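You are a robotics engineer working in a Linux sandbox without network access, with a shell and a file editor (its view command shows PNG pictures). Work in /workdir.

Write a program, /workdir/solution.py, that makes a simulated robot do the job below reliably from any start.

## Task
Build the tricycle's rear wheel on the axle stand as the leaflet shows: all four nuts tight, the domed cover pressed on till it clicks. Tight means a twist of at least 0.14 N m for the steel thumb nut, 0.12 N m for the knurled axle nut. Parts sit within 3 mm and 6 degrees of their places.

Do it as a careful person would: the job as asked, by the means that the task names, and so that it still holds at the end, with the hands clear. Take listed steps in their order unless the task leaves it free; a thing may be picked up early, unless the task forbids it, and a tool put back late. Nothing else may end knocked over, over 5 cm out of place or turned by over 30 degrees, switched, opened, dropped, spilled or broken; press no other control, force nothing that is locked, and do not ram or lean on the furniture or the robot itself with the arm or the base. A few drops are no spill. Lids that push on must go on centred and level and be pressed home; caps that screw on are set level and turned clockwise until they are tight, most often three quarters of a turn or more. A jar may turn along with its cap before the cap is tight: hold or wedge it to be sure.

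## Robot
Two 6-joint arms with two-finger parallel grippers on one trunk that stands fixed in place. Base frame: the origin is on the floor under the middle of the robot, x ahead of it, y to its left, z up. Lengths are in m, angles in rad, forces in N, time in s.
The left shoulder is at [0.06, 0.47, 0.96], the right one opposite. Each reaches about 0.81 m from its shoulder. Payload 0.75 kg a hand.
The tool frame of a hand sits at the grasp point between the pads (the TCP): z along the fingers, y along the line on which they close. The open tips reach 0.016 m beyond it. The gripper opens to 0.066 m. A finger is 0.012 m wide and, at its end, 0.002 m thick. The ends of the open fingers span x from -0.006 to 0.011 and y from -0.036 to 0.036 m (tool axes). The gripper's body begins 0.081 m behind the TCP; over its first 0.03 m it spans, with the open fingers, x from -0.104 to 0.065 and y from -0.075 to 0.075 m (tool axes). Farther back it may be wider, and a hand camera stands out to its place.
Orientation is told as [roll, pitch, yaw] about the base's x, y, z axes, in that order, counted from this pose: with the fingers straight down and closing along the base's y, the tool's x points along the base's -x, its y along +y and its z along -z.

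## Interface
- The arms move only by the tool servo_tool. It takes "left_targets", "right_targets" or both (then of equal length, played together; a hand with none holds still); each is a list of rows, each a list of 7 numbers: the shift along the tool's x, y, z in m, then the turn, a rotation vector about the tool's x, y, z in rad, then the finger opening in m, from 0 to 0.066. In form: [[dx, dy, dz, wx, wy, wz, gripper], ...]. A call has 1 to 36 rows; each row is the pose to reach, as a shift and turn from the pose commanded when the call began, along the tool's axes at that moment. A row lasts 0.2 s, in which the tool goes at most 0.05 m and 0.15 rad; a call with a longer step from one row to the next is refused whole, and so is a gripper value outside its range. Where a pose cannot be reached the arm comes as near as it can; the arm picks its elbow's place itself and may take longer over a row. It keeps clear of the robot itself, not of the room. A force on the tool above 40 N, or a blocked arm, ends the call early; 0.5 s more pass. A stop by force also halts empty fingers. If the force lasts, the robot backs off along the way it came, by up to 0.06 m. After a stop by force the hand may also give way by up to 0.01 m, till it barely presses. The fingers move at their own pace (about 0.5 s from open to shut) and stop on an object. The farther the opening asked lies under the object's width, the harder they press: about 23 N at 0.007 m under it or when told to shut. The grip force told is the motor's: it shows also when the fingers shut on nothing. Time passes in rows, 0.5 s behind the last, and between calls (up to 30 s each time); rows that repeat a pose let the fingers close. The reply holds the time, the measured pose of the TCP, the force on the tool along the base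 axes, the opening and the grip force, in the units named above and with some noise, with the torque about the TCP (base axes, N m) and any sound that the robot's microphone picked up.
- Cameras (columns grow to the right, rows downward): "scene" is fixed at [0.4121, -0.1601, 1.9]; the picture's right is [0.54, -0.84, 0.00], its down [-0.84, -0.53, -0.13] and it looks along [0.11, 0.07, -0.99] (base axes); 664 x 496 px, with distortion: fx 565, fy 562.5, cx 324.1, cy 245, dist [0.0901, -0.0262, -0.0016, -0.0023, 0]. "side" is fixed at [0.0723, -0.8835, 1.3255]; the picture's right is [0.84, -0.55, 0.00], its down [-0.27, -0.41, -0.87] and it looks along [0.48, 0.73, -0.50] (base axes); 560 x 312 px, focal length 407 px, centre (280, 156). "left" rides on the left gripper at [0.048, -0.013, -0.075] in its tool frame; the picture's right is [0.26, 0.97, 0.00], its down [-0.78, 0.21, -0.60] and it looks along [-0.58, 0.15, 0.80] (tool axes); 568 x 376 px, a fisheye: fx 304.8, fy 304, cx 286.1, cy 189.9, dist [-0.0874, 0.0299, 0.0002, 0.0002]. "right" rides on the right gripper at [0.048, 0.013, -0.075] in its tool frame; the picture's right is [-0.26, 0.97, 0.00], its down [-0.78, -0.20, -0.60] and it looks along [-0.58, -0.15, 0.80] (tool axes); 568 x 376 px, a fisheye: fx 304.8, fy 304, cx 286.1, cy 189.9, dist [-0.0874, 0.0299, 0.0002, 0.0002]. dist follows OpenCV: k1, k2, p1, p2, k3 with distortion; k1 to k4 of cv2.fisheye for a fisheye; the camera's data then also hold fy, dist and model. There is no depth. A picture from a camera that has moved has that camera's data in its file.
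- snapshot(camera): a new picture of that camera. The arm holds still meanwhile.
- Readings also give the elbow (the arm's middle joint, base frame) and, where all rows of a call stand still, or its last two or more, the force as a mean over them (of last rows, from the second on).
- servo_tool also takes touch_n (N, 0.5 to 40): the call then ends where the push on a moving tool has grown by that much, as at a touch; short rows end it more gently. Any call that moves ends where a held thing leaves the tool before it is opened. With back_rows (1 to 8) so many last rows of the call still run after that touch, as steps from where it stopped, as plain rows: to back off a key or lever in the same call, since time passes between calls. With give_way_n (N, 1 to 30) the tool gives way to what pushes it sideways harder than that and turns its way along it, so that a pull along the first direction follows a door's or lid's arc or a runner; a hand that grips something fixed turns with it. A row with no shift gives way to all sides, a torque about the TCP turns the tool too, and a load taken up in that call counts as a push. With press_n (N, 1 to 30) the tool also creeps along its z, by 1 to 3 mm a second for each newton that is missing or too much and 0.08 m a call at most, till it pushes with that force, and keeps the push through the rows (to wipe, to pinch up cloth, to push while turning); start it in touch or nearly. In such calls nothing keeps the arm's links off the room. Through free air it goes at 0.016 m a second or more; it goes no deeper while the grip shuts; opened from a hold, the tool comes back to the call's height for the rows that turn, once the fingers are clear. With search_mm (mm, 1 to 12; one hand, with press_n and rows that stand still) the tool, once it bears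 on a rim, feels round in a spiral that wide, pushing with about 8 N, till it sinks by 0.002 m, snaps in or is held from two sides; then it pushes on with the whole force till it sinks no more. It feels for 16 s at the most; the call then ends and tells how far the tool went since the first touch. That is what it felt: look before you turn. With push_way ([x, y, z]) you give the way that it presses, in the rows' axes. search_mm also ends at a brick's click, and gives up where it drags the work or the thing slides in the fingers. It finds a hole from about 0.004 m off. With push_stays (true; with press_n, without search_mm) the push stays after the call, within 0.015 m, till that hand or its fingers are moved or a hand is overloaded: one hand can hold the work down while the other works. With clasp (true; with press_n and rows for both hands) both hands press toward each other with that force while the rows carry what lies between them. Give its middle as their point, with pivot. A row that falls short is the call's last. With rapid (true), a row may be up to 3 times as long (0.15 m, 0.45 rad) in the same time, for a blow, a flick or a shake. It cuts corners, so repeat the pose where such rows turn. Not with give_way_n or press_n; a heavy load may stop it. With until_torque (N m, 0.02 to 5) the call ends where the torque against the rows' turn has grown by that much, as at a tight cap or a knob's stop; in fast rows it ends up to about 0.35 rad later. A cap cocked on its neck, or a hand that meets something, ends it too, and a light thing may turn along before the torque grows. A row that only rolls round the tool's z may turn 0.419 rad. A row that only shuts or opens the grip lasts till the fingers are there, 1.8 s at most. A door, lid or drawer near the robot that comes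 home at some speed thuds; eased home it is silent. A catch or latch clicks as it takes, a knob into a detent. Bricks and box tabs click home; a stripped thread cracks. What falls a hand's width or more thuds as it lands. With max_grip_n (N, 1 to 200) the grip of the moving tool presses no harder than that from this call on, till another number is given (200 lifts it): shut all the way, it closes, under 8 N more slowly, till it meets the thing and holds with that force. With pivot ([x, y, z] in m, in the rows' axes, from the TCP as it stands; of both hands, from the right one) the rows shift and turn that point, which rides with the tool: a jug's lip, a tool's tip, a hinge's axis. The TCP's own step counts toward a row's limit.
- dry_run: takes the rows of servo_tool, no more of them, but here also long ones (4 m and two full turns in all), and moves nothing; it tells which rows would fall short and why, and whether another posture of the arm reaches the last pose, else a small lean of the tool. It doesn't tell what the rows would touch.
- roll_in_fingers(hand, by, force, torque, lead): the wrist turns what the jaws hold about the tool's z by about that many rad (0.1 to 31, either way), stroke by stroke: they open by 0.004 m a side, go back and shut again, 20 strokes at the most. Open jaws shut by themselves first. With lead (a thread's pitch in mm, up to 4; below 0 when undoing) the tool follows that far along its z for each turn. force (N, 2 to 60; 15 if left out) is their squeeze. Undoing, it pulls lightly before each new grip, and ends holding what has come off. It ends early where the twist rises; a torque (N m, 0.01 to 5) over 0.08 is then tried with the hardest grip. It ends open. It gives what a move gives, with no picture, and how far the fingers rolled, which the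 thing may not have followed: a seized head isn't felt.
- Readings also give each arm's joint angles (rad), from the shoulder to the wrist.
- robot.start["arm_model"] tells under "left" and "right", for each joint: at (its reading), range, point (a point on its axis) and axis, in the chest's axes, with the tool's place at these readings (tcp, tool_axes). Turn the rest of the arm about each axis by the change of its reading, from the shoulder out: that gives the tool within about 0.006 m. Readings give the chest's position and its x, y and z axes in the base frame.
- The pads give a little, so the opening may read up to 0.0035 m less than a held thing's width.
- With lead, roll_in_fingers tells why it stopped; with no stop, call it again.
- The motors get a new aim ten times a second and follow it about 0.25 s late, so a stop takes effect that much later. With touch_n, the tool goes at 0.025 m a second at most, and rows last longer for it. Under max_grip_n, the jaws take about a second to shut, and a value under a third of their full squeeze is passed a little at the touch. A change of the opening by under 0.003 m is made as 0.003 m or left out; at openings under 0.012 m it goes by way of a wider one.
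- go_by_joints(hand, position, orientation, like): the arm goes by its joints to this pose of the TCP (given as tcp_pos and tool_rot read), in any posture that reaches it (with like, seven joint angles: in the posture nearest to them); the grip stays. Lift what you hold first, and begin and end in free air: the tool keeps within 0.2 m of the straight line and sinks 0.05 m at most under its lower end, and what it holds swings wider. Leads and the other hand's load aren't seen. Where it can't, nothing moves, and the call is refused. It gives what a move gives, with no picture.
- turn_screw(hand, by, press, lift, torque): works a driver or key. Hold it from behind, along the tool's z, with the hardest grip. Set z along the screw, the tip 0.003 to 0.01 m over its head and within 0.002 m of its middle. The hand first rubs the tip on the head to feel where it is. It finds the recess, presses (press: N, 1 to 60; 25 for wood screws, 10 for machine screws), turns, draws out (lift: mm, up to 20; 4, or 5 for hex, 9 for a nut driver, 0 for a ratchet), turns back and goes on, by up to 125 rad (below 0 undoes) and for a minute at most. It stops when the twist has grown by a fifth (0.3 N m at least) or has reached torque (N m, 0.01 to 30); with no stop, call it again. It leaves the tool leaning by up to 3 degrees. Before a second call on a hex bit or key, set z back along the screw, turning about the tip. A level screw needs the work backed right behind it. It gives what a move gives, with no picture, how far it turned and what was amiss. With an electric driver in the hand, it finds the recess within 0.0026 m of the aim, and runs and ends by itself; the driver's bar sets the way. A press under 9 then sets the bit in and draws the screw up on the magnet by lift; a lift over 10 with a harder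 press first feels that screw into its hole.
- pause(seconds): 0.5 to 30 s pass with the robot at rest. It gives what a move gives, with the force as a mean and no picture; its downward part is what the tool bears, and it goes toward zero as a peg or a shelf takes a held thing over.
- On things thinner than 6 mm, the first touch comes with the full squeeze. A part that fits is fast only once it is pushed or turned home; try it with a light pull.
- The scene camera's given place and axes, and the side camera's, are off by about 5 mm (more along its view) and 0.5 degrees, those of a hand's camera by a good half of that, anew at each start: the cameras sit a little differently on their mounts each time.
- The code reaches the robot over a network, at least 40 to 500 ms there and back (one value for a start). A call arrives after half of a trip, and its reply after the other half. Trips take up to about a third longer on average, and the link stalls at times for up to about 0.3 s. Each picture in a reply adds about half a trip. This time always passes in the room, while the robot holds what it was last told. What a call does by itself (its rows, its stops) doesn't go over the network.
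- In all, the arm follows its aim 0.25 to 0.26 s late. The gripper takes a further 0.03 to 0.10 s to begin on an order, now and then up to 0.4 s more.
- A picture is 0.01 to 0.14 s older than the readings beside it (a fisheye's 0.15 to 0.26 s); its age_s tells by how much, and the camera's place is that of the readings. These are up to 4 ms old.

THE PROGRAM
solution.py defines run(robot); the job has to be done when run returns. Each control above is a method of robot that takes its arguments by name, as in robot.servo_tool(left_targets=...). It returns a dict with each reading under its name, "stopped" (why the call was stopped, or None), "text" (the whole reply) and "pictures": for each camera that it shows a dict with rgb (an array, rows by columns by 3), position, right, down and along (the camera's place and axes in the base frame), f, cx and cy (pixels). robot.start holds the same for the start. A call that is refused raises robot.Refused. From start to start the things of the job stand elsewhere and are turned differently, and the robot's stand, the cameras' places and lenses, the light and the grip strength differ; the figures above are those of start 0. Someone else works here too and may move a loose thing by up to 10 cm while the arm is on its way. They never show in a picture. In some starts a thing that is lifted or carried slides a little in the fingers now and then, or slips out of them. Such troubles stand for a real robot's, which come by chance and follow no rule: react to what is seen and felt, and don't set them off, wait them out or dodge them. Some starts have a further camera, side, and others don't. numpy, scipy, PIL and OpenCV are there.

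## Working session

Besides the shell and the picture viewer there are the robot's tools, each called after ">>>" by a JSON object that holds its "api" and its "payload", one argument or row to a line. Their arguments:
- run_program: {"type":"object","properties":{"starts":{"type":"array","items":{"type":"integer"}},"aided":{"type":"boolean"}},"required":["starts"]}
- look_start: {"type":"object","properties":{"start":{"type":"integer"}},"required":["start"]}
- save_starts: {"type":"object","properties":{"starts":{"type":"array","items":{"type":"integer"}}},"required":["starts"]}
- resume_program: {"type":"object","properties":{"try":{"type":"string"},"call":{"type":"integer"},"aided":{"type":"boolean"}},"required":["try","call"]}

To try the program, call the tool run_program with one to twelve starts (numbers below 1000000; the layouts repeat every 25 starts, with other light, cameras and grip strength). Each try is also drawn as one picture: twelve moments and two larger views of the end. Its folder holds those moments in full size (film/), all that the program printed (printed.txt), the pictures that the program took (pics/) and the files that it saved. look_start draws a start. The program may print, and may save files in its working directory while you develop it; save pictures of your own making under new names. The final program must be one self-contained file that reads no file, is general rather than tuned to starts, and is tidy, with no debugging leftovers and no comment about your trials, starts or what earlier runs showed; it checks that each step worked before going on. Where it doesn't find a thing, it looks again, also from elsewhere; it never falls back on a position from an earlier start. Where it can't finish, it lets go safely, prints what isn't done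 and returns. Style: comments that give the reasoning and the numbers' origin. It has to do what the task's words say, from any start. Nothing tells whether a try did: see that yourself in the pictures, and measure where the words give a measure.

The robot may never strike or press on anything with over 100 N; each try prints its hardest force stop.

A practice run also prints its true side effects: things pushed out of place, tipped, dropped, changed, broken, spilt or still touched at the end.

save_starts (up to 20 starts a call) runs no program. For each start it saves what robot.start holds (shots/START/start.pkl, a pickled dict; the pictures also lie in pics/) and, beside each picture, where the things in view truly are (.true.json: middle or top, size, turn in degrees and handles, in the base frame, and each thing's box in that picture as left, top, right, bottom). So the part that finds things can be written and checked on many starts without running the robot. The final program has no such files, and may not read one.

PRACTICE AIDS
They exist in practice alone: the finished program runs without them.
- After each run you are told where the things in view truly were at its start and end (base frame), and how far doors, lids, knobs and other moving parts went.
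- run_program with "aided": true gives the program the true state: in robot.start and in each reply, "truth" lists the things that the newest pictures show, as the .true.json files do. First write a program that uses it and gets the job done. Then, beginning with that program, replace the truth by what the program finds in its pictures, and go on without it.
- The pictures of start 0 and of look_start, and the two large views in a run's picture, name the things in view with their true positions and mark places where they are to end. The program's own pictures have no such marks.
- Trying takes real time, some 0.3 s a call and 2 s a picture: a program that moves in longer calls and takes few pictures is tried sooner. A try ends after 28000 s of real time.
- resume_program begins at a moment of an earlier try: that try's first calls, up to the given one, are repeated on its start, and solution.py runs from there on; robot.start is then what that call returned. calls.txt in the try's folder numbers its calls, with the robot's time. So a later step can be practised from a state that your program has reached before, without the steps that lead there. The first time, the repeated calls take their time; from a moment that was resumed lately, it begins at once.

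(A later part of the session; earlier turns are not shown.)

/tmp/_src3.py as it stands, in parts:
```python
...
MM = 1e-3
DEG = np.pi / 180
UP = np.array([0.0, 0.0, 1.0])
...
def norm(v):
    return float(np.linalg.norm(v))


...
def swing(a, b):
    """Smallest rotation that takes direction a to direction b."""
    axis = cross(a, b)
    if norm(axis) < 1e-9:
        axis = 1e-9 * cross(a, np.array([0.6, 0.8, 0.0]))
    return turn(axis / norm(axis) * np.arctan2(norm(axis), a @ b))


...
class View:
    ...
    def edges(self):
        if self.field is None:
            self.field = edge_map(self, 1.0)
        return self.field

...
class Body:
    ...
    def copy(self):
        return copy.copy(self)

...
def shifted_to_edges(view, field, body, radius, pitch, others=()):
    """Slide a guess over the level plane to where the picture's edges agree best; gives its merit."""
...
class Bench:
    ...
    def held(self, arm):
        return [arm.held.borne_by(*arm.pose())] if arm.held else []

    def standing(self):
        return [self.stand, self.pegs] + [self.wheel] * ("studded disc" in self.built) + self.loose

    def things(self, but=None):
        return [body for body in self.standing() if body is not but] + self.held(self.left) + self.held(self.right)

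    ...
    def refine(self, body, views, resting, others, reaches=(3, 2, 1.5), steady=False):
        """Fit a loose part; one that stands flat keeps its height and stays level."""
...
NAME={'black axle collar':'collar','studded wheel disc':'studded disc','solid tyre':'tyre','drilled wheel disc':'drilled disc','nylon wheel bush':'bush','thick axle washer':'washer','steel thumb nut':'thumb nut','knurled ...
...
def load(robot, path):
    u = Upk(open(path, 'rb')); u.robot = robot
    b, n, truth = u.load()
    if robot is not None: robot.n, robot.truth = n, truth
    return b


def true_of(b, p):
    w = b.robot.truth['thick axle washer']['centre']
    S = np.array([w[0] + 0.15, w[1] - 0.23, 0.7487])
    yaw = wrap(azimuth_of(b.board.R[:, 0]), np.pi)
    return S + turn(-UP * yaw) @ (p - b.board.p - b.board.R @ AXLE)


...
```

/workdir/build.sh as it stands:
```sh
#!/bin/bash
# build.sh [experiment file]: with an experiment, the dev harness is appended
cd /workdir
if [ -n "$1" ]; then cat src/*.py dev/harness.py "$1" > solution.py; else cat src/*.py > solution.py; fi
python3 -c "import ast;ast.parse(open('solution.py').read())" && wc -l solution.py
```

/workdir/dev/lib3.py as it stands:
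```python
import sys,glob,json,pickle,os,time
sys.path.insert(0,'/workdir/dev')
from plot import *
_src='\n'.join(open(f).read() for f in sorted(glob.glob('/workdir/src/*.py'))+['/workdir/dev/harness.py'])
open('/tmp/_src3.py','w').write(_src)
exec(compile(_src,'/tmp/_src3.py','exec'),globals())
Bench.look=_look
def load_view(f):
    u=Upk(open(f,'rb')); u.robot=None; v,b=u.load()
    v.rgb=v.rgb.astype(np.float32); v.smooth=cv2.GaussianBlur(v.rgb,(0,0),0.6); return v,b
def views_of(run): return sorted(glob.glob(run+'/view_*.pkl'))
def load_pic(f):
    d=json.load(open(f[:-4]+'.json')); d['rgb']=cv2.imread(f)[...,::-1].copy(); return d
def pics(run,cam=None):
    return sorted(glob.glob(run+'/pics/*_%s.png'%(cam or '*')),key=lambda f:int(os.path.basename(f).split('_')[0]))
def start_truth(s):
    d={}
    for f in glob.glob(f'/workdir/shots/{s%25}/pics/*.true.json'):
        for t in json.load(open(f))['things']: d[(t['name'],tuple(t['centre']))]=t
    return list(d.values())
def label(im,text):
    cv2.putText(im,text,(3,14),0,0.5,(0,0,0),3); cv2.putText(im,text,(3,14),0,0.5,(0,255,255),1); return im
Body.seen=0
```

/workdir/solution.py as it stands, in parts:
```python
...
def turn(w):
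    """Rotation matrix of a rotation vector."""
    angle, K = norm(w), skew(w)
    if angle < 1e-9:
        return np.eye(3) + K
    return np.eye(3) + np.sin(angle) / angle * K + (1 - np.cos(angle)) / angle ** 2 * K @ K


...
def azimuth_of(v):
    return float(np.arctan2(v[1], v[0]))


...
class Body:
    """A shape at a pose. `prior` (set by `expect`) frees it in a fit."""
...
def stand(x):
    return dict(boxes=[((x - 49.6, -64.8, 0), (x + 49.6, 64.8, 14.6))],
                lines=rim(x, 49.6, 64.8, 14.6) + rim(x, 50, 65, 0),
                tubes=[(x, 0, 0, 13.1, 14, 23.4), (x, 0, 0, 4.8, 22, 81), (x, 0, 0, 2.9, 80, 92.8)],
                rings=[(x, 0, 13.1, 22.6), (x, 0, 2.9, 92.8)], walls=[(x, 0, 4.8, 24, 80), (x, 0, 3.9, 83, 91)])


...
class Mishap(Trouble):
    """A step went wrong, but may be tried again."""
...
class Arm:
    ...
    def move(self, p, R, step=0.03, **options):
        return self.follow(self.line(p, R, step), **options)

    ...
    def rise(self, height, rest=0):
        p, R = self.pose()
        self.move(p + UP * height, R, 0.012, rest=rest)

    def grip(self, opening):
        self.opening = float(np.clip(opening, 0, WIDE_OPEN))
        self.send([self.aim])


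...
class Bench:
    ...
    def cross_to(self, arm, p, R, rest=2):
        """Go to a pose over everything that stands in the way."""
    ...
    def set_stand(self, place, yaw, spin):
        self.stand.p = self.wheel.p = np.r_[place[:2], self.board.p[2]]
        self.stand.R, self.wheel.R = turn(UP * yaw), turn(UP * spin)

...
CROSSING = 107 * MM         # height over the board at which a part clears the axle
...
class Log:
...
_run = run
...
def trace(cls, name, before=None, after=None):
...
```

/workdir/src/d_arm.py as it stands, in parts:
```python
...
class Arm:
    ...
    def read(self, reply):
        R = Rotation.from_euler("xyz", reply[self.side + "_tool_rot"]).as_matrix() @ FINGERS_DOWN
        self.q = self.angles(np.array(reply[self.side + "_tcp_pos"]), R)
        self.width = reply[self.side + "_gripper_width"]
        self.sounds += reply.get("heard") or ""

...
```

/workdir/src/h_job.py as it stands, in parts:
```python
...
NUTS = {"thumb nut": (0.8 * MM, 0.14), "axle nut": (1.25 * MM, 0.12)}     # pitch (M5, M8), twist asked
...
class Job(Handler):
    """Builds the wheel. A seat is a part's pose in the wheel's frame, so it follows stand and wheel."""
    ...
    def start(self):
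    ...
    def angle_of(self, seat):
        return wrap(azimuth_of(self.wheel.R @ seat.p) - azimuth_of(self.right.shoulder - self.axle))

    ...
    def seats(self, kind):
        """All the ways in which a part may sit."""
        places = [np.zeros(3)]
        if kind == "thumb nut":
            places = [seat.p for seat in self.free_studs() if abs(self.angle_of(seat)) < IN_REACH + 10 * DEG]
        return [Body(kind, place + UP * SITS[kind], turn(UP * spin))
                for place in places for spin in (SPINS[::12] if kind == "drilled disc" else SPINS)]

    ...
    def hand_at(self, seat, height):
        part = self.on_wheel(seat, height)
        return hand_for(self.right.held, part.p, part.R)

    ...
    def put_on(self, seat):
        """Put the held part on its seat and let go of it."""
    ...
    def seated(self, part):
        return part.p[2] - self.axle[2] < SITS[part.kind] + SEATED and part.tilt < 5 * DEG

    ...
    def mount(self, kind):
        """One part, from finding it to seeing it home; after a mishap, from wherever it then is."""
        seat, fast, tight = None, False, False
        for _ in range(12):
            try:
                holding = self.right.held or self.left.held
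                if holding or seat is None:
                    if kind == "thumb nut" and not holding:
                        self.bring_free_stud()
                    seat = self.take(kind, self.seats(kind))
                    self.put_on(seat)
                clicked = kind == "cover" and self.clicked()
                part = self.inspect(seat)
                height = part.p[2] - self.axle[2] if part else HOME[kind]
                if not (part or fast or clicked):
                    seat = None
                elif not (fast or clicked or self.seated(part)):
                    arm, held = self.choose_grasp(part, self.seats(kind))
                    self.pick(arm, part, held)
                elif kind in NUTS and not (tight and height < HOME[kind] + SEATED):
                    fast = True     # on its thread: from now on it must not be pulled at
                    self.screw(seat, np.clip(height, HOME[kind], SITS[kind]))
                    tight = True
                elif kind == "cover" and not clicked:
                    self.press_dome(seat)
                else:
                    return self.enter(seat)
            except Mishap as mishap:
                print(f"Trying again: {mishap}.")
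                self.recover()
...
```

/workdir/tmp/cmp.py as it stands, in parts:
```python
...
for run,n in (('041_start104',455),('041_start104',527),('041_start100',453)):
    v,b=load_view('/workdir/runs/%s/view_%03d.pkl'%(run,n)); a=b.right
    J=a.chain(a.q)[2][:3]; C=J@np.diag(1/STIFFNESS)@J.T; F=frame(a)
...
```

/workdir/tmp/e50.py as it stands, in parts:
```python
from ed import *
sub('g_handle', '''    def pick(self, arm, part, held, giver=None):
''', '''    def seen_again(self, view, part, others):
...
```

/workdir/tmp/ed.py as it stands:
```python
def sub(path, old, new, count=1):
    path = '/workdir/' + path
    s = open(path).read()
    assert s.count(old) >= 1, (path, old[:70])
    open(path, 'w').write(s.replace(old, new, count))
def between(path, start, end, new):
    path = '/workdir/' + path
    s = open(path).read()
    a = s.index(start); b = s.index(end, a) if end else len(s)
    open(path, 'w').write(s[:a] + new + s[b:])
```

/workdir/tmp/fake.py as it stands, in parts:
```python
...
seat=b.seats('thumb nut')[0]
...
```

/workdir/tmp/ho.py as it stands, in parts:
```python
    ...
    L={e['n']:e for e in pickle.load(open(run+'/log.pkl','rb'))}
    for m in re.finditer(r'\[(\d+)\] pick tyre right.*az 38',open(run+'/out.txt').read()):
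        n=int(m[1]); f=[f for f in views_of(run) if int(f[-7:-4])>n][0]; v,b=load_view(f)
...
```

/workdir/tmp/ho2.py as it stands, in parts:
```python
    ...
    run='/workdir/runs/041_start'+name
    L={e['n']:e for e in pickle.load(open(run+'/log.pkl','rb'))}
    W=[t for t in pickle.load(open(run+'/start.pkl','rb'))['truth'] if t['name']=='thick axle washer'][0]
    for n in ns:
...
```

```bash
cd /workdir/tmp; sed -i "s#'g_handle'#'src/g_handle.py'#; s#'d_arm'#'src/d_arm.py'#; s#'h_job'#'src/h_job.py'#" e50.py; python3 e50.py; cd ..; diff -r old/src_r3 src | head -70
cat > tmp/sa.py <<'E'
import sys,re; sys.path.insert(0,'/workdir/dev')
from lib3 import *
for run in sorted(glob.glob('/workdir/runs/'+sys.argv[1])):
    L={e['n']:e for e in pickle.load(open(run+'/log.pkl','rb'))}
    W=[t for t in pickle.load(open(run+'/start.pkl','rb'))['truth'] if t['name']=='thick axle washer'][0]
    for m in re.finditer(r'\[(\d+)\] pick (tyre|studded disc|drilled disc) (\w+) at \[(.*?)\]',open(run+'/out.txt').read()):
        n=int(m[1]); f=[f for f in views_of(run) if int(f[-7:-4])>n]
        if not f: continue
        f=f[0]; v,b=load_view(f); b.robot=type('R',(),dict(truth={'thick axle washer':W}))
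        if b.left.held and m[3]=='right': part,=b.held(b.left); others=b.standing()
        else:
            c=[x for x in b.loose if x.kind==m[2]]
            if not c: continue
            part=c[0]; others=b.things(part)
        T=[t for t in L[int(f[-7:-4])]['rep']['truth'] if NAME.get(t['name'])==m[2]]
        e=lambda x:(true_of(b,x.middle)-T[0]['centre'])/MM if T else None
        trials=[part.copy(),part.copy()]
        shifted_to_edges(v,v.edges(),trials[1],9*MM,1*MM,others)
        for t,reach in zip(trials,(6,4)): b.refine(t,[v],part.resting,others,(reach,4,3,2,1.5))
        old=max(trials,key=evidence); new=b.seen_again(v,part,others)
        if norm(old.middle-new.middle)>0.7*MM: print(run[-3:],f[-7:-4],m[2],m[3],'rest',part.resting,'v%.2f'%v.match,' | '.join('m %.2f/%.2f n %d %s t%.1f'%(t.match,t.all_round,t.seen,(t.middle-part.middle)/MM,t.tilt/DEG) for t in (old,new)),'err',e(new))
        else: print(end='.')
E
python3 tmp/sa.py '041_*'; python3 tmp/sa.py '039_*'
```

```text
diff -r old/src_r3/d_arm.py src/d_arm.py
281a282,289
>     def torques(self, force):
>         return self.chain(self.q)[2][:3].T @ (force * np.ones(3))
> 
>     def dip(self, depth):
>         """The change of joint aims that lies `depth` lower and, if the hand is held up, pushes straight down."""
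>         bend = self.torques(-UP) / STIFFNESS
>         return bend * depth / (bend @ self.torques(-UP))
> 
284c292
<         torques = self.chain(self.q)[2][:3].T @ (force * np.ones(3))
---
>         torques = self.torques(force)
diff -r old/src_r3/g_handle.py src/g_handle.py
140a141,151
>     def seen_again(self, view, part, others):
>         """The part as a close view shows it. A big outline also tells of an error in the hand's height."""
>         trials = []
>         for reach, up in [(0, 0), (9, 0)] + [(9, up) for up in (-6, -3, 3, 6)] * (part.kind in BIG):
>             trial = part.copy()
>             trial.p = part.p + UP * up * MM
>             shifted_to_edges(view, view.edges(), trial, reach * MM, 1 * MM, others)
>             self.refine(trial, [view], part.resting and not up, others, (4 if reach else 6, 4, 3, 2, 1.5), part.resting)
>             trials.append((evidence(trial, abs(up) / 100), trial))
>         return max(trials, key=lambda trial: trial[0])[1]
> 
149c160
<         view, trials = self.look(arm), [part.copy(), part.copy()]
---
>         view = self.look(arm)
151,154c162
<         shifted_to_edges(view, view.edges(), trials[1], 9 * MM, 1 * MM, others)
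<         for trial, reach in zip(trials, (6, 4)):
<             self.refine(trial, [view], part.resting, others, (reach, 4, 3, 2, 1.5))
<         seen = max(trials, key=evidence)
---
>         seen = self.seen_again(view, part, others)
diff -r old/src_r3/h_job.py src/h_job.py
110c110
<         arm, height, path = self.right, self.height() - 6 * MM, []
---
>         arm, height, path = self.right, self.height(), []
115c115
<             path.append(arm.solve(*hand_for(arm.held, part.p + shift, turn(UP * spin) @ part.R)))
---
>             path.append(arm.solve(*hand_for(arm.held, part.p + shift, turn(UP * spin) @ part.R)) + arm.dip(6 * MM))
..100 121 tyre right rest False v0.79 m 0.23/0.12 n 237 [3.9 3.1 0.7] t3.1 | m 0.79/0.72 n 235 [2.6 0.3 4.3] t0.3 err [1.5 1.3 1.2]
100 133 tyre right rest False v0.78 m 0.66/0.57 n 225 [0.8 0.4 3.6] t0.3 | m 0.78/0.72 n 226 [1.6 1.6 3.4] t0.4 err [0.7 0.7 2.5]
.................................114 130 tyre right rest False v0.81 m 0.29/0.19 n 249 [5.7 3.7 0.5] t2.7 | m 0.81/0.75 n 245 [3.5 0.3 5.3] t0.8 err [2.2 1.3 4.2]
114 142 tyre right rest False v0.84 m 0.28/0.21 n 204 [ 4.2  2.2 -0.1] t2.8 | m 0.84/0.82 n 194 [3.8 0.6 3.3] t0.7 err [2.5 0.9 4.7]
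114 154 tyre right rest False v0.82 m 0.29/0.24 n 215 [ 2.9  0.2 -1. ] t3.6 | m 0.82/0.78 n 212 [ 2.7 -0.7  3.6] t0.9 err [2.8 0.3 5.1]
114 166 tyre right rest False v0.82 m 0.37/0.22 n 212 [2.8 0.3 1.4] t1.4 | m 0.81/0.77 n 205 [2.4 0.4 3.8] t1.1 err [2.6 0.6 4.6]
114 178 tyre right rest False v0.82 m 0.26/0.18 n 213 [ 3.   1.4 -1.4] t2.8 | m 0.82/0.77 n 215 [3.1 0.8 3.2] t1.2 err [2.7 0.8 4.5]
114 190 tyre right rest False v0.81 m 0.14/0.09 n 219 [-4.7 -1.8 -0.4] t2.7 | m 0.81/0.77 n 210 [ 2.3 -0.1  3.4] t0.8 err [2.4 1.4 4.7]
114 202 tyre right rest False v0.81 m 0.27/0.22 n 216 [ 4.4  2.  -1.2] t3.0 | m 0.82/0.78 n 213 [ 3.  -0.7  3.8] t0.5 err [2.5 1.3 4.9]
114 214 tyre right rest False v0.81 m 0.40/0.23 n 210 [2.7 1.4 0.2] t1.3 | m 0.81/0.77 n 207 [2.  1.2 2.9] t0.7 err [2.9 1.  4.6]
.114 268 drilled disc right rest False v0.24 m 0.33/0.29 n 352 [ 3.   3.  -0.2] t4.4 | m 0.37/0.34 n 352 [ 3.6  1.8 -2.1] t5.5 err [ 3.9 -2.1 -3.9]
...............t53 180 drilled disc right rest True v0.28 m 0.55/0.53 n 362 [ 1.8  2.  -0.1] t0.5 | m 0.63/0.57 n 360 [ 1.6  1.7 -0.8] t0.8 err [1.5 1.5 1.6]
...............................t73 118 tyre right rest False v0.70 m 0.75/0.67 n 280 [ 1.  -2.8  3.8] t0.2 | m 0.79/0.74 n 279 [ 1.6 -2.3  3.5] t0.4 err [-0.  -1.9  1.2]
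.............
```

```bash
cd /workdir/tmp; cat > e51.py <<'E'
from ed import *
sub('src/g_handle.py','''            trial = part.copy()
            trial.p = part.p + UP * up * MM
''','''            trial = part.copy()
            if up:      # such an error may have made it look tilted
                trial.p, trial.R = part.p + UP * up * MM, swing(part.axis, UP) @ part.R
''')
E
python3 e51.py; cd ..; python3 tmp/sa.py '041_*1[01][04]'; python3 tmp/ho2.py | tail -8
```

```text
..100 121 tyre right rest False v0.79 m 0.23/0.12 n 237 [3.9 3.1 0.7] t3.1 | m 0.79/0.72 n 235 [2.6 0.3 4.3] t0.3 err [1.5 1.3 1.2]
100 133 tyre right rest False v0.78 m 0.66/0.57 n 225 [0.8 0.4 3.6] t0.3 | m 0.78/0.72 n 225 [1.6 1.5 3.4] t0.4 err [0.6 0.7 2.6]
...........114 130 tyre right rest False v0.81 m 0.29/0.19 n 249 [5.7 3.7 0.5] t2.7 | m 0.81/0.75 n 245 [3.5 0.3 5.3] t0.8 err [2.2 1.3 4.2]
114 142 tyre right rest False v0.78 m 0.28/0.21 n 204 [ 4.2  2.2 -0.1] t2.8 | m 0.84/0.81 n 196 [3.7 0.5 3.4] t0.7 err [2.4 0.8 4.8]
114 154 tyre right rest False v0.82 m 0.29/0.24 n 215 [ 2.9  0.2 -1. ] t3.6 | m 0.82/0.79 n 213 [ 2.7 -0.8  3.6] t0.8 err [2.7 0.2 5.1]
114 166 tyre right rest False v0.82 m 0.37/0.22 n 212 [2.8 0.3 1.4] t1.4 | m 0.81/0.77 n 205 [2.4 0.4 3.8] t1.1 err [2.6 0.6 4.6]
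114 178 tyre right rest False v0.82 m 0.26/0.18 n 213 [ 3.   1.4 -1.4] t2.8 | m 0.82/0.77 n 214 [3.1 0.9 3.1] t1.2 err [2.8 0.8 4.4]
114 190 tyre right rest False v0.82 m 0.14/0.09 n 219 [-4.7 -1.8 -0.4] t2.7 | m 0.82/0.77 n 211 [ 2.3 -0.1  3.4] t0.8 err [2.4 1.4 4.7]
114 202 tyre right rest False v0.81 m 0.27/0.22 n 216 [ 4.4  2.  -1.2] t3.0 | m 0.81/0.78 n 213 [ 3.1 -0.7  3.8] t0.5 err [2.5 1.3 4.8]
114 214 tyre right rest False v0.81 m 0.40/0.23 n 210 [2.7 1.4 0.2] t1.3 | m 0.81/0.77 n 207 [2.  1.2 2.9] t0.7 err [2.9 1.  4.6]
.114 268 drilled disc right rest False v0.40 m 0.33/0.29 n 352 [ 3.   3.  -0.2] t4.4 | m 0.66/0.59 n 351 [2.2 4.5 3.3] t0.6 err [2.5 0.6 1.5]
266 [ -94.6 -378.1    1. ] 0.29926633669914315 True (np.float64(0.01327867109467673), array([-0., -1.,  0.]))
    True 0 -> 0.4 s 7.0 m 0.46/0.34 n 461 [ -94.1 -377.5    0.6]
    False 7 -> 6.9 s 5.5 m 0.30/0.28 n 458 [ -94.9 -377.1    1. ]
    False 4 -> 4.2 s 4.7 m 0.38/0.35 n 456 [ -94.4 -375.8   -1. ]
268 [ -94.2 -380.5   -1.4] 5.4539809622019915 False (np.float64(0.010176134170321982), array([-0., -1.,  0.]))
    True 0 -> 0.2 s 3.3 m 0.32/0.29 n 353 [ -94.5 -379.     0.3]
    False 7 -> 5.5 s 3.3 m 0.37/0.32 n 354 [ -92.6 -375.4    0.5]
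    False 4 -> 3.8 s 3.5 m 0.33/0.20 n 355 [ -95.8 -379.1   -3.3]
```

```bash
cd /workdir; grep -H -B3 "stopped:" runs/03[6-9]_*/out.txt runs/04[01]_*/out.txt | grep -B3 -i "left\|slip" | cut -c1-170 | sed 's#runs/##; s#/out.txt##' | tail -60; head -c 600 runs/041_start104/calls.txt; ls runs/041_start104 | grep -v "view_\|state_"
```

```text
037_start52- [287]   now at -71
037_start52- [289] pick thumb nut right at [ -98.2 -189.4    0. ] tilt 0 slant 30 az 70 seat ease 0.85
037_start52- [295]   closed 18.6 of 19.8 33.0 moved [-0.5  0.1 -0. ]
037_start52:!  [296] stopped: stopped in row 6 (right hand): the held thing left the tool; the commanded pose is now the measured one
--
037_start52- [309] pick thumb nut right at [-105.2 -190.    -0. ] tilt 0 slant 30 az 70 seat ease 0.84
037_start52-      settle 1 [ 0.1 -0.6  1.9] [-0.2 -0.   0. ]
037_start52- [316]   closed 18.4 of 19.8 33.0 moved [-0.1 -0.3 -0. ]
037_start52:!  [317] stopped: stopped in row 6 (right hand): the held thing left the tool; the commanded pose is now the measured one
--
037_start54-      settle 4 [ 2.1  0.5 11.3] [ 0.9 -1.4 -0. ]
037_start54-      settle 6 [ 0.4 -0.4  5.9] [ 0.4 -0.8  0.1]
037_start54- [734]   closed 20.2 of 21.0 32.6 moved [ 0.2 -0.2  0.2]
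037_start54:!  [735] stopped: stopped in row 2 (right hand): the held thing left the tool; the commanded pose is now the measured one
--
037_start57-      settle 1 [ 0.4  1.2 -2. ] [0.6 0.1 0.5]
037_start57- [773]   glide 0.2  az 83 -> -7 (-8) [ 3.7 -8.8  0.3] Tz 0.19 w 17.4 t 1590.6
037_start57-      settle 2 [1.4 2.  0.1] [ 0.4 -0.1  0.3]
037_start57:!  [778] stopped: stopped in row 12 (right hand): the held thing left the tool; the commanded pose is now the measured one
--
039_start64- [171]   closed 18.9 of 19.3 32.6 moved [-0.4  0.4 -0.1]
039_start64- [173]   hold m 0.34/0.21 n 194 shift [0. 0. 0.] turn [0. 0. 0.] w 19.5 est-true [-0.  -3.1 16. ] z 36.3 tilt 9 yaw -126.0
039_start64- [173] put on tyre ease 0.64 
039_start64:!  [174] stopped: stopped in row 5 (right hand): the held thing left the tool; the commanded pose is now the measured one
--
041_start104-   real 4 min
041_start104- [73] pick studded disc right at [  64.6 -220.1    0.9] tilt 1 slant 0 az -12 seat ease 1.00
041_start104- [78]   closed 21.6 of 21.6 33.1 moved [ 0.1 -0.1 -0.3]
041_start104:!  [79] stopped: stopped in row 6 (right hand): the held thing left the tool; the commanded pose is now the measured one
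--
041_start104- [711]   gauge m 0.78/0.71 n 119 [-1.6  0.4 92.5] tilt 2.2 est-true [-2.3 -0.4  3.2] z 89.3 tilt 0 yaw 156.0
041_start104- [711] pick axle nut right at [-1.6  0.4 92.5] tilt 2 slant 0 az 4 seat ease 1.00
041_start104- [718]   closed 20.5 of 21.0 32.4 moved [-0.2  0.   0.1]
041_start104:!  [719] stopped: stopped in row 6 (right hand): the held thing left the tool; the commanded pose is now the measured one
--
041_start109- [624]   hold m 0.66/0.60 n 167 shift [ 1.3 -0.   0.3] turn [-0.9  0.   0. ] w 37.2 est-true [-4.1  1.2 -0. ] z 16.3 tilt 1 yaw -39.0
041_start109- [632] pick washer right at [-142.    98.    -0.3] tilt 0 slant 35 az 70 seat ease 0.53
041_start109- [642]   closed 36.8 of 39.2 33.5 moved [-0.3  0.5  0.2]
041_start109:!  [643] stopped: stopped in row 7 (right hand): the held thing left the tool; the commanded pose is now the measured one
1 2.8 s servo_tool
2 5.3 s servo_tool
3 5.4 s snapshot
4 8.7 s servo_tool
5 8.8 s snapshot
6 11.7 s servo_tool
7 11.8 s snapshot
8 14.4 s servo_tool
9 14.5 s snapshot
10 28.4 s servo_tool
11 31.7 s servo_tool
12 31.8 s snapshot
13 34.3 s servo_tool
14 34.4 s snapshot
15 42.1 s servo_tool
16 45.7 s servo_tool
17 45.8 s snapshot
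18 49.3 s servo_tool
19 49.4 s snapshot
20 51.0 s servo_tool
21 53.0 s servo_tool
22 54.2 s servo_tool
23 55.4 s servo_tool
24 56.5 s servo_tool
25 58.0 s servo_tool
26 60.0 s servo_tool
27 60.1 s snapshot
28 67.4 s servo_tool
29 67.4 s snapshot
30 69.2 s servo_tool
31 7calls.txt
film
film.png
log.pkl
out.txt
pics
printed.txt
solution.py
start.pkl
```

```bash
cd /workdir; grep -n -B12 -A16 "\[711\] pick" runs/041_start104/out.txt | cut -c1-170; grep -n -B3 -A26 "\[643\] stopped" runs/041_start109/out.txt | cut -c1-170
```

```text
244- [691]   hold m 0.66/0.52 n 95 shift [-0.9 -0.2 -0.4] turn [ 1.1 -0.3 -0. ] w 20.5 est-true [-1.   1.3 -0.8] z 20.3 tilt 32 yaw -71.0
245- [691] put on axle nut ease 0.80 
246- [693]   hold m 0.65/0.45 n 95 shift [ 0.3 -0.1 -0.1] turn [ 0.2 -1.1  0. ] w 20.5 est-true [ 0.1  1.3 -0.4] z 108.3 tilt 3 yaw 171.0
247- [698]   hold m 0.68/0.52 n 95 shift [ 0.2 -0.1 -0.1] turn [-0.1 -0.3 -0. ] w 20.5 est-true [-0.6  1.5 -1.3] z 100.3 tilt 1 yaw 172.0
248- [700]   hold m 0.68/0.51 n 95 shift [-0.  0. -0.] turn [ 0.1 -0.1  0. ] w 20.5 est-true [-0.4  1.2 -0.6] z 97.3 tilt 1 yaw 171.0
249- [700]   line_up [-0.5  0.1 96.7] tilt [-0.1 -0.1 -0.3]
250- [701]   slide_on [ 1.3 -0.2 88.7] tilt [-0.3 -0.3 -0.1]
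251- [702]   hold m 0.73/0.55 n 94 shift [-0.6  0.3  0.5] turn [ 0.2  1.3 -0. ] w 20.5 est-true [-1.3 -0.   0. ] z 89.3 tilt 0 yaw 171.0
252- [703]   glide   az 64 -> 49 (49) [0.4 0.7 0.6] Tz 0.09 w 20.5 t 1466.0
253- [707]   gauge m 0.71/0.62 n 121 [-1.5 -0.7 91.6] tilt 0.7 est-true [-2.6 -1.3  2.3] z 89.3 tilt 0 yaw 156.0
254- [709]   gauge m 0.67/0.57 n 115 [-0.6 -0.2 90.4] tilt 0.8 est-true [-1.2 -0.6  1.1] z 89.3 tilt 0 yaw 156.0
255- [711]   gauge m 0.78/0.71 n 119 [-1.6  0.4 92.5] tilt 2.2 est-true [-2.3 -0.4  3.2] z 89.3 tilt 0 yaw 156.0
256: [711] pick axle nut right at [-1.6  0.4 92.5] tilt 2 slant 0 az 4 seat ease 1.00
257- [718]   closed 20.5 of 21.0 32.4 moved [-0.2  0.   0.1]
258-!  [719] stopped: stopped in row 6 (right hand): the held thing left the tool; the commanded pose is now the measured one
259-Trying again: stopped in row 6 (right hand): the held thing left the tool; the commanded pose is now the measured one.
260-== state mishap719 at call 719, t=1487, cpu=75
261- [725] find_stand moved [0. 0. 0.]
262- [726]   gauge m 0.80/0.61 n 18 [ 2.1 -0.  84. ] tilt 0.2 est-true [ 7.   2.2 -5.3] z 89.3 tilt 0 yaw 172.0
263- [726] screw
264- [728] stand shifted [-5.4 -2.9  0. ] match 0.73/0.70
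265- [741]   gauge m 0.58/0.50 n 150 [-0.9  0.4 87.7] tilt 1.6 est-true [-1.2 -0.4 -0.6] z 88.3 tilt 0 yaw 86.0
266- [752]   gauge m 0.56/0.49 n 149 [-1.3  0.1 86.6] tilt 1.8 est-true [-1.3 -0.7  0.3] z 86.3 tilt 0 yaw -3.0
267- [765]   gauge m 0.56/0.48 n 144 [-1.   0.9 83.9] tilt 0.9 est-true [-0.9 -0.1 -1.4] z 85.3 tilt 0 yaw -93.0
268- [776]   gauge m 0.61/0.57 n 141 [-0.5  0.7 82. ] tilt 1.6 est-true [-0.5 -0.3 -1.3] z 83.3 tilt 0 yaw 178.0
269- [785]   glide 0.07 STOP az 72 -> 69 (-18) [-0.6  0.2  0.3] Tz -0.14 w 20.5 t 1732.0
270- [788]   glide 0.2 STOP az 73 -> 57 (-18) [-0.7  0.5  0. ] Tz -0.22 w 20.5 t 1737.1
271- [791]   glide 0.2 STOP az 72 -> 54 (-18) [0.  1.2 0.6] Tz -0.24 w 20.5 t 1742.2
272-      settle 1 [-0.3  0.   1.6] [-0.3 -0.1  0.6]
218- [624]   hold m 0.66/0.60 n 167 shift [ 1.3 -0.   0.3] turn [-0.9  0.   0. ] w 37.2 est-true [-4.1  1.2 -0. ] z 16.3 tilt 1 yaw -39.0
219- [632] pick washer right at [-142.    98.    -0.3] tilt 0 slant 35 az 70 seat ease 0.53
220- [642]   closed 36.8 of 39.2 33.5 moved [-0.3  0.5  0.2]
221:!  [643] stopped: stopped in row 7 (right hand): the held thing left the tool; the commanded pose is now the measured one
222-Trying again: stopped in row 7 (right hand): the held thing left the tool; the commanded pose is now the measured one.
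223-== state mishap643 at call 643, t=1470, cpu=81
224- [650] pick washer right at [-141.4   96.7   -0.5] tilt 0 slant 35 az 20 seat ease 0.55
225- [657]   closed 38.8 of 39.2 33.0 moved [-0.  -0.6  0. ]
226- [659]   hold m 0.67/0.59 n 193 shift [ 0.7 -0.3 -0. ] turn [-0.2 -0.6 -0. ] w 38.8 est-true [-0.6  0.9 -1.9] z 28.3 tilt 1 yaw -36.0
227- [659] put on washer ease 0.55 
228- [661]   hold m 0.63/0.48 n 194 shift [ 0.2  0.  -0.3] turn [ 0.1 -0.1 -0. ] w 38.8 est-true [-0.8  1.3 -1.3] z 106.3 tilt 0 yaw -28.0
229- [663]   hold m 0.65/0.56 n 194 shift [-0.2  0.   0.1] turn [-0.   0.2 -0. ] w 38.8 est-true [-1.   0.8 -0.9] z 100.3 tilt 0 yaw -27.0
230- [667]   hold m 0.64/0.48 n 194 shift [-0.1  0.   0. ] turn [-0. -0. -0.] w 38.8 est-true [-1.5  1.4 -1.3] z 97.3 tilt 0 yaw -27.0
231- [667]   line_up [-0.9 -0.1 96.5] tilt [ 0.1  0.2 -0.1]
232- [671]   wiggle [ 1.2  0.2 76.6] tilt [ 0.1 -0.3 -0. ]
233- [671]   slide_on [ 1.2  0.2 76.6] tilt [ 0.1 -0.3 -0. ]
234- [672]   hold m 0.73/0.64 n 171 shift [-0.9  0.   0.7] turn [-0.2  0.1 -0. ] w 38.8 est-true [-2.5  0.2 -0.6] z 77.3 tilt 0 yaw -27.0
235- [676]   gauge m 0.74/0.69 n 183 [ 0.4  0.9 76.1] tilt 0.5 est-true [-2.   0.3  0.3] z 76.3 tilt 0 yaw -27.0
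236-== state 09 at call 676, t=1521, cpu=85
237-   real 69 min
238- [678] pick axle nut right at [-179.5  168.7   -0.1] tilt 0 slant 35 az 50 seat ease 0.61
239-Trying again: the axle nut is not where it was seen.
240-== state mishap680 at call 680, t=1528, cpu=87
241- [689] pick axle nut right at [-130.5  104.9   -0.1] tilt 0 slant 35 az 30 seat ease 0.62
242- [695]   closed 20.8 of 21.0 33.4 moved [-0.8 -0.3 -0.4]
243- [697]   hold m 0.84/0.67 n 97 shift [ 0.3 -0.4 -0.5] turn [-0.5  0.3 -0. ] w 20.8 est-true [-0.3 -1.7 -1.3] z 29.3 tilt 1 yaw 124.0
244- [697] put on axle nut ease 0.65 
245- [699] stand shifted [ 0.9 -1.3  0. ] match 0.68/0.65
246- [699]   hold m 0.80/0.68 n 96 shift [-0.3 -0.1  0.1] turn [-0.2  0.1 -0. ] w 20.6 est-true [-1.4 -0.9 -1.1] z 109.3 tilt 1 yaw 127.0
247- [704]   hold m 0.78/0.57 n 96 shift [ 0.4  0.  -0.2] turn [ 0.2 -0.1 -0. ] w 20.6 est-true [-1.5 -1.6 -1.4] z 100.3 tilt 1 yaw 127.0
```

```bash
cd /workdir; for d in runs/039_* runs/041_*; do awk -v d=${d#runs/} '/put on/{k=$4" "$5; f=1} /slide_on/{s=$0} /gauge/{ if (f && k ~ /nut/) {print d, k, $0; f=0} }' $d/out.txt; done | sed 's/  */ /g' | awk '{ $0=$0; print}' | sed 's/est-true/e/' | cut -c1-130 | grep "axle"
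```

```text
039_start53 axle nut [697] gauge m 0.72/0.63 n 126 [-0.2 0.3 90.3] tilt 0.8 e [-2.7 -0.9 1. ] z 89.3 tilt 0 yaw 65.0
039_start57 axle nut [667] gauge m 0.75/0.58 n 134 [-0.3 0.2 89.7] tilt 0.4 e [-1.6 1.2 0.4] z 89.3 tilt 0 yaw 40.0
039_start58 axle nut [784] gauge m 0.73/0.68 n 121 [-0.3 0. 90. ] tilt 0.3 e [6.5 2.7 0.7] z 89.3 tilt 0 yaw 167.0
039_start65 axle nut [670] gauge m 0.64/0.61 n 140 [-0.2 -0.1 89.7] tilt 0.8 e [-1.7 -0.5 0.4] z 89.3 tilt 0 yaw 82.0
039_start69 axle nut [646] gauge m 0.76/0.64 n 125 [-0.3 -0.1 90.2] tilt 0.4 e [-2. 0.4 0.9] z 89.3 tilt 0 yaw -171.0
039_start71 axle nut [655] gauge m 0.69/0.61 n 131 [-0.1 0. 89.5] tilt 0.6 e [-2.5 1.3 0.2] z 89.3 tilt 0 yaw -55.0
039_start73 axle nut [705] gauge m 0.71/0.68 n 128 [-0.2 -0.1 90.2] tilt 0.3 e [-2.1 -2. 0.9] z 89.3 tilt 0 yaw -18.0
039_start86 axle nut [650] gauge m 0.77/0.66 n 114 [-0.1 -0.1 89.4] tilt 0.4 e [-1.7 0.2 0.1] z 89.3 tilt 0 yaw -31.0
039_start93 axle nut [785] gauge m 0.61/0.49 n 137 [-0.1 0. 90. ] tilt 1.2 e [-0.2 -2.7 0.7] z 89.3 tilt 0 yaw 103.0
041_start100 axle nut [697] gauge m 0.77/0.72 n 132 [-1.3 0.1 90.7] tilt 0.8 e [-3.9 2.4 1.4] z 89.3 tilt 0 yaw 37.0
041_start101 axle nut [645] gauge m 0.77/0.66 n 133 [ 0.2 0.6 89.3] tilt 0.6 e [-1.7 1. -0. ] z 89.3 tilt 0 yaw 134.0
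041_start104 axle nut [707] gauge m 0.71/0.62 n 121 [-1.5 -0.7 91.6] tilt 0.7 e [-2.6 -1.3 2.3] z 89.3 tilt 0 yaw 156.0
041_start105 axle nut [680] gauge m 0.73/0.66 n 129 [-0.5 0. 90.3] tilt 0.4 e [-2.4 0.9 1. ] z 89.3 tilt 0 yaw 95.0
041_start106 axle nut [644] gauge m 0.74/0.63 n 127 [-0.5 0. 90. ] tilt 1.0 e [-2.5 1.4 0.7] z 89.3 tilt 0 yaw -110.0
041_start109 axle nut [719] gauge m 0.82/0.78 n 125 [-1.3 0. 91.1] tilt 1.0 e [-4.3 -2.5 1.8] z 89.3 tilt 0 yaw 115.0
041_start110 axle nut [651] gauge m 0.74/0.61 n 124 [-0.1 0.1 89.5] tilt 0.5 e [-1.9 0.4 0.2] z 89.3 tilt 0 yaw 106.0
041_start113 axle nut [702] gauge m 0.77/0.74 n 116 [-0.5 -0. 90.5] tilt 0.2 e [-2.2 -0.6 1.2] z 89.3 tilt 0 yaw -82.0
041_start117 axle nut [682] gauge m 0.81/0.72 n 126 [-0.9 0.1 90.3] tilt 1.1 e [-3.3 -1.2 1. ] z 89.3 tilt 0 yaw 59.0
041_start120 axle nut [687] gauge m 0.75/0.67 n 130 [-0.7 0. 89.9] tilt 0.5 e [-3.8 -0.5 0.6] z 89.3 tilt 0 yaw 30.0
041_start124 axle nut [628] gauge m 0.72/0.66 n 116 [ 0.5 0.1 89.2] tilt 0.5 e [-1.6 0.4 -0.1] z 89.3 tilt 0 yaw -25.0
```

```bash
cd /workdir; for d in runs/037_* runs/039_* runs/041_*; do awk -v d=${d#runs/} '/put on/{k=$4" "$5; f=1} /slide_on/{s=$0; g=1} /hold m/{if (g) {h=$0; g=0}} /gauge/{ if (f && k ~ /thumb/) {print d, s, "|", h, "|", $0; f=0} }' $d/out.txt; done | sed 's/  */ /g; s/\[ /[/g' | python3 -c "
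import sys,re
for l in sys.stdin:
    a,h,g=l.split('|')
    try:
        s=re.search(r'slide_on \[(.*?)\]',a)[1].split(); sh=re.search(r'shift \[(.*?)\]',h)[1].split(); tz=re.search(r' z (\S+)',h)[1]
        gz=re.search(r'n \d+ \[(.*?)\] tilt (\S+)',g); gt=re.search(r' z (\S+) tilt (\S+)',g)
        hz=float(s[2])+float(sh[2]); G=float(gz[1].split()[2])
        if hz>59.3 or G>59.8 or gt[1]!='58.3': print(a.split()[0],a.split()[1],'hand %.1f'%hz,s[:2],'true',tz,'gauge',G,gz[2],'true',gt[1],gt[2])
        else: print(end='.')
    except Exception as e: print('?',l[:60],g[:60])
"
```

```text
............................037_start68 [479] hand 59.8 ['-0.3', '-0.4'] true 60.3 gauge 54.9 0.9 true 58.3 0
.....039_start53 [481] hand 60.4 ['1.9', '-0.3'] true 60.3 gauge 57.8 0.7 true 58.3 0
........? 039_start63 [582] slide_on [-1.7 -3.1 59.6] tilt [-0.3 -0.3   [588] gauge None

....................039_start93 [500] hand 60.4 ['2.5', '-0.5'] true 61.3 gauge 57.3 0.8 true 58.3 0
......041_start104 [219] hand 59.4 ['0.5', '-0.3'] true 58.3 gauge 59.9 1.3 true 58.3 0
041_start104 [335] hand 60.1 ['0.2', '-0.'] true 59.3 gauge 59.6 1.2 true 58.3 0
? 041_start104 [489] slide_on [3.9 -0.2 62.6] tilt [0. -1. 0.]  [504] gauge None

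....041_start106 [185] hand 59.4 ['0.9', '-0.1'] true 59.3 gauge 58.4 0.4 true 58.3 0
..............041_start120 [214] hand 59.5 ['1.4', '0.6'] true 59.3 gauge 58.3 0.6 true 58.3 0
....041_start124 [428] hand 59.4 ['-1.', '-0.5'] true 59.3 gauge 58.9 0.5 true 58.3 0
```

```bash
cd /workdir/tmp; cat > e52.py <<'E'
from ed import *
sub('src/h_job.py','''        seat, fast, tight = None, False, False
''','''        seat, started, fast, tight = None, False, False, False
''')
sub('src/h_job.py','''                    seat = self.take(kind, self.seats(kind))
                    self.put_on(seat)
''','''                    seat, started = self.take(kind, self.seats(kind)), False
                    self.put_on(seat)
                    started = kind in NUTS      # a pull at a nut on its thread would lift the whole stand
''')
sub('src/h_job.py','''                elif not (fast or clicked or self.seated(part)):
''','''                elif not (started or fast or clicked or self.seated(part)):
''')
sub('src/h_job.py','''                    fast = True     # on its thread: from now on it must not be pulled at
''','''                    fast = True     # from now on it is there, even where a picture fails to show it
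''')
E
python3 e52.py; cd ..; cat > exp/test4.py <<'E'

class Enough(Exception): pass
T0 = time.time()
S_NO = int(os.getcwd().split('start')[-1])
_take = Log.take
def take(s, rep):
    _take(s, rep)
    if time.time() - T0 > 125 * 60: raise Enough('real time is up')
Log.take = take
def t_rec(b):
    b.n_mis = getattr(b, "n_mis", 0) + 1
    if b.n_mis > 7: raise Enough('too many mishaps')
trace(Job, 'recover', t_rec)
trace(Job, 'enter', after=lambda *a: print('   real %.0f min' % ((time.time() - T0) / 60)))

if S_NO in (127, 132, 137, 141, 146):      # exercise the press on the dome
    _press = Job.press
    Job.press = lambda b, forces: _press(b, forces) if len(forces) > 3 else None
if S_NO in (128, 147):      # as if the stand had been moved
    def t_moved(b, x, r, seat):
        if len(b.built) == (3 if S_NO == 128 else 7):
            print('! belief of the stand shifted')
            b.set_stand(b.axle + (0.03, 0.04, 0), azimuth_of(b.stand.R[:, 0]) + 0.12, azimuth_of(b.wheel.R[:, 0]) + 0.12)
    trace(Job, 'enter', after=t_moved)
if S_NO in (133, 144):      # a nut falls into the dish
    def t_drop(b, seat):
        if seat.kind == 'thumb nut' and len(b.built) == 4 and not getattr(b, 'dropped', 0):
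            b.dropped = 1; print('! dropping the nut')
            s = Body(seat.kind, turn(UP * (0.8 if b.angle_of(seat) < 0 else -0.8)) @ seat.p, seat.R)
            b.cross_to(b.right, *b.hand_at(s, CROSSING)); b.right.move(*b.hand_at(s, 0.075), 0.01, rest=2)
            b.right.grip(0.03); b.right.rise(0.03); b.right.grip(0)
            raise Mishap('dropped on purpose')
    trace(Job, 'put_on', t_drop)

def go(robot):
    _run(robot)
E
./build.sh exp/test4.py; python3 tmp/names.py solution.py; awk 'length>120' src/*.py; python3 tmp/fake.py 2>&1 | tail -3; rm -rf old/src_r4; cp -r src old/src_r4; df -h /workdir | tail -1
```

```text
2369 solution.py
unknown set()
attrs {'__dict__'}
unused {None, 'num', 'dropped', 'show', 'resume', 'pic', '_', '__getattr__', 'surveyed', 'persistent_load', 'screwing', 'l', 'persistent_id'}
 [360] view not placed
 [360] survey: missing ['bush']
T the bush is nowhere to be seen
/dev/vda        252G  9.2G   73G  12% /
```

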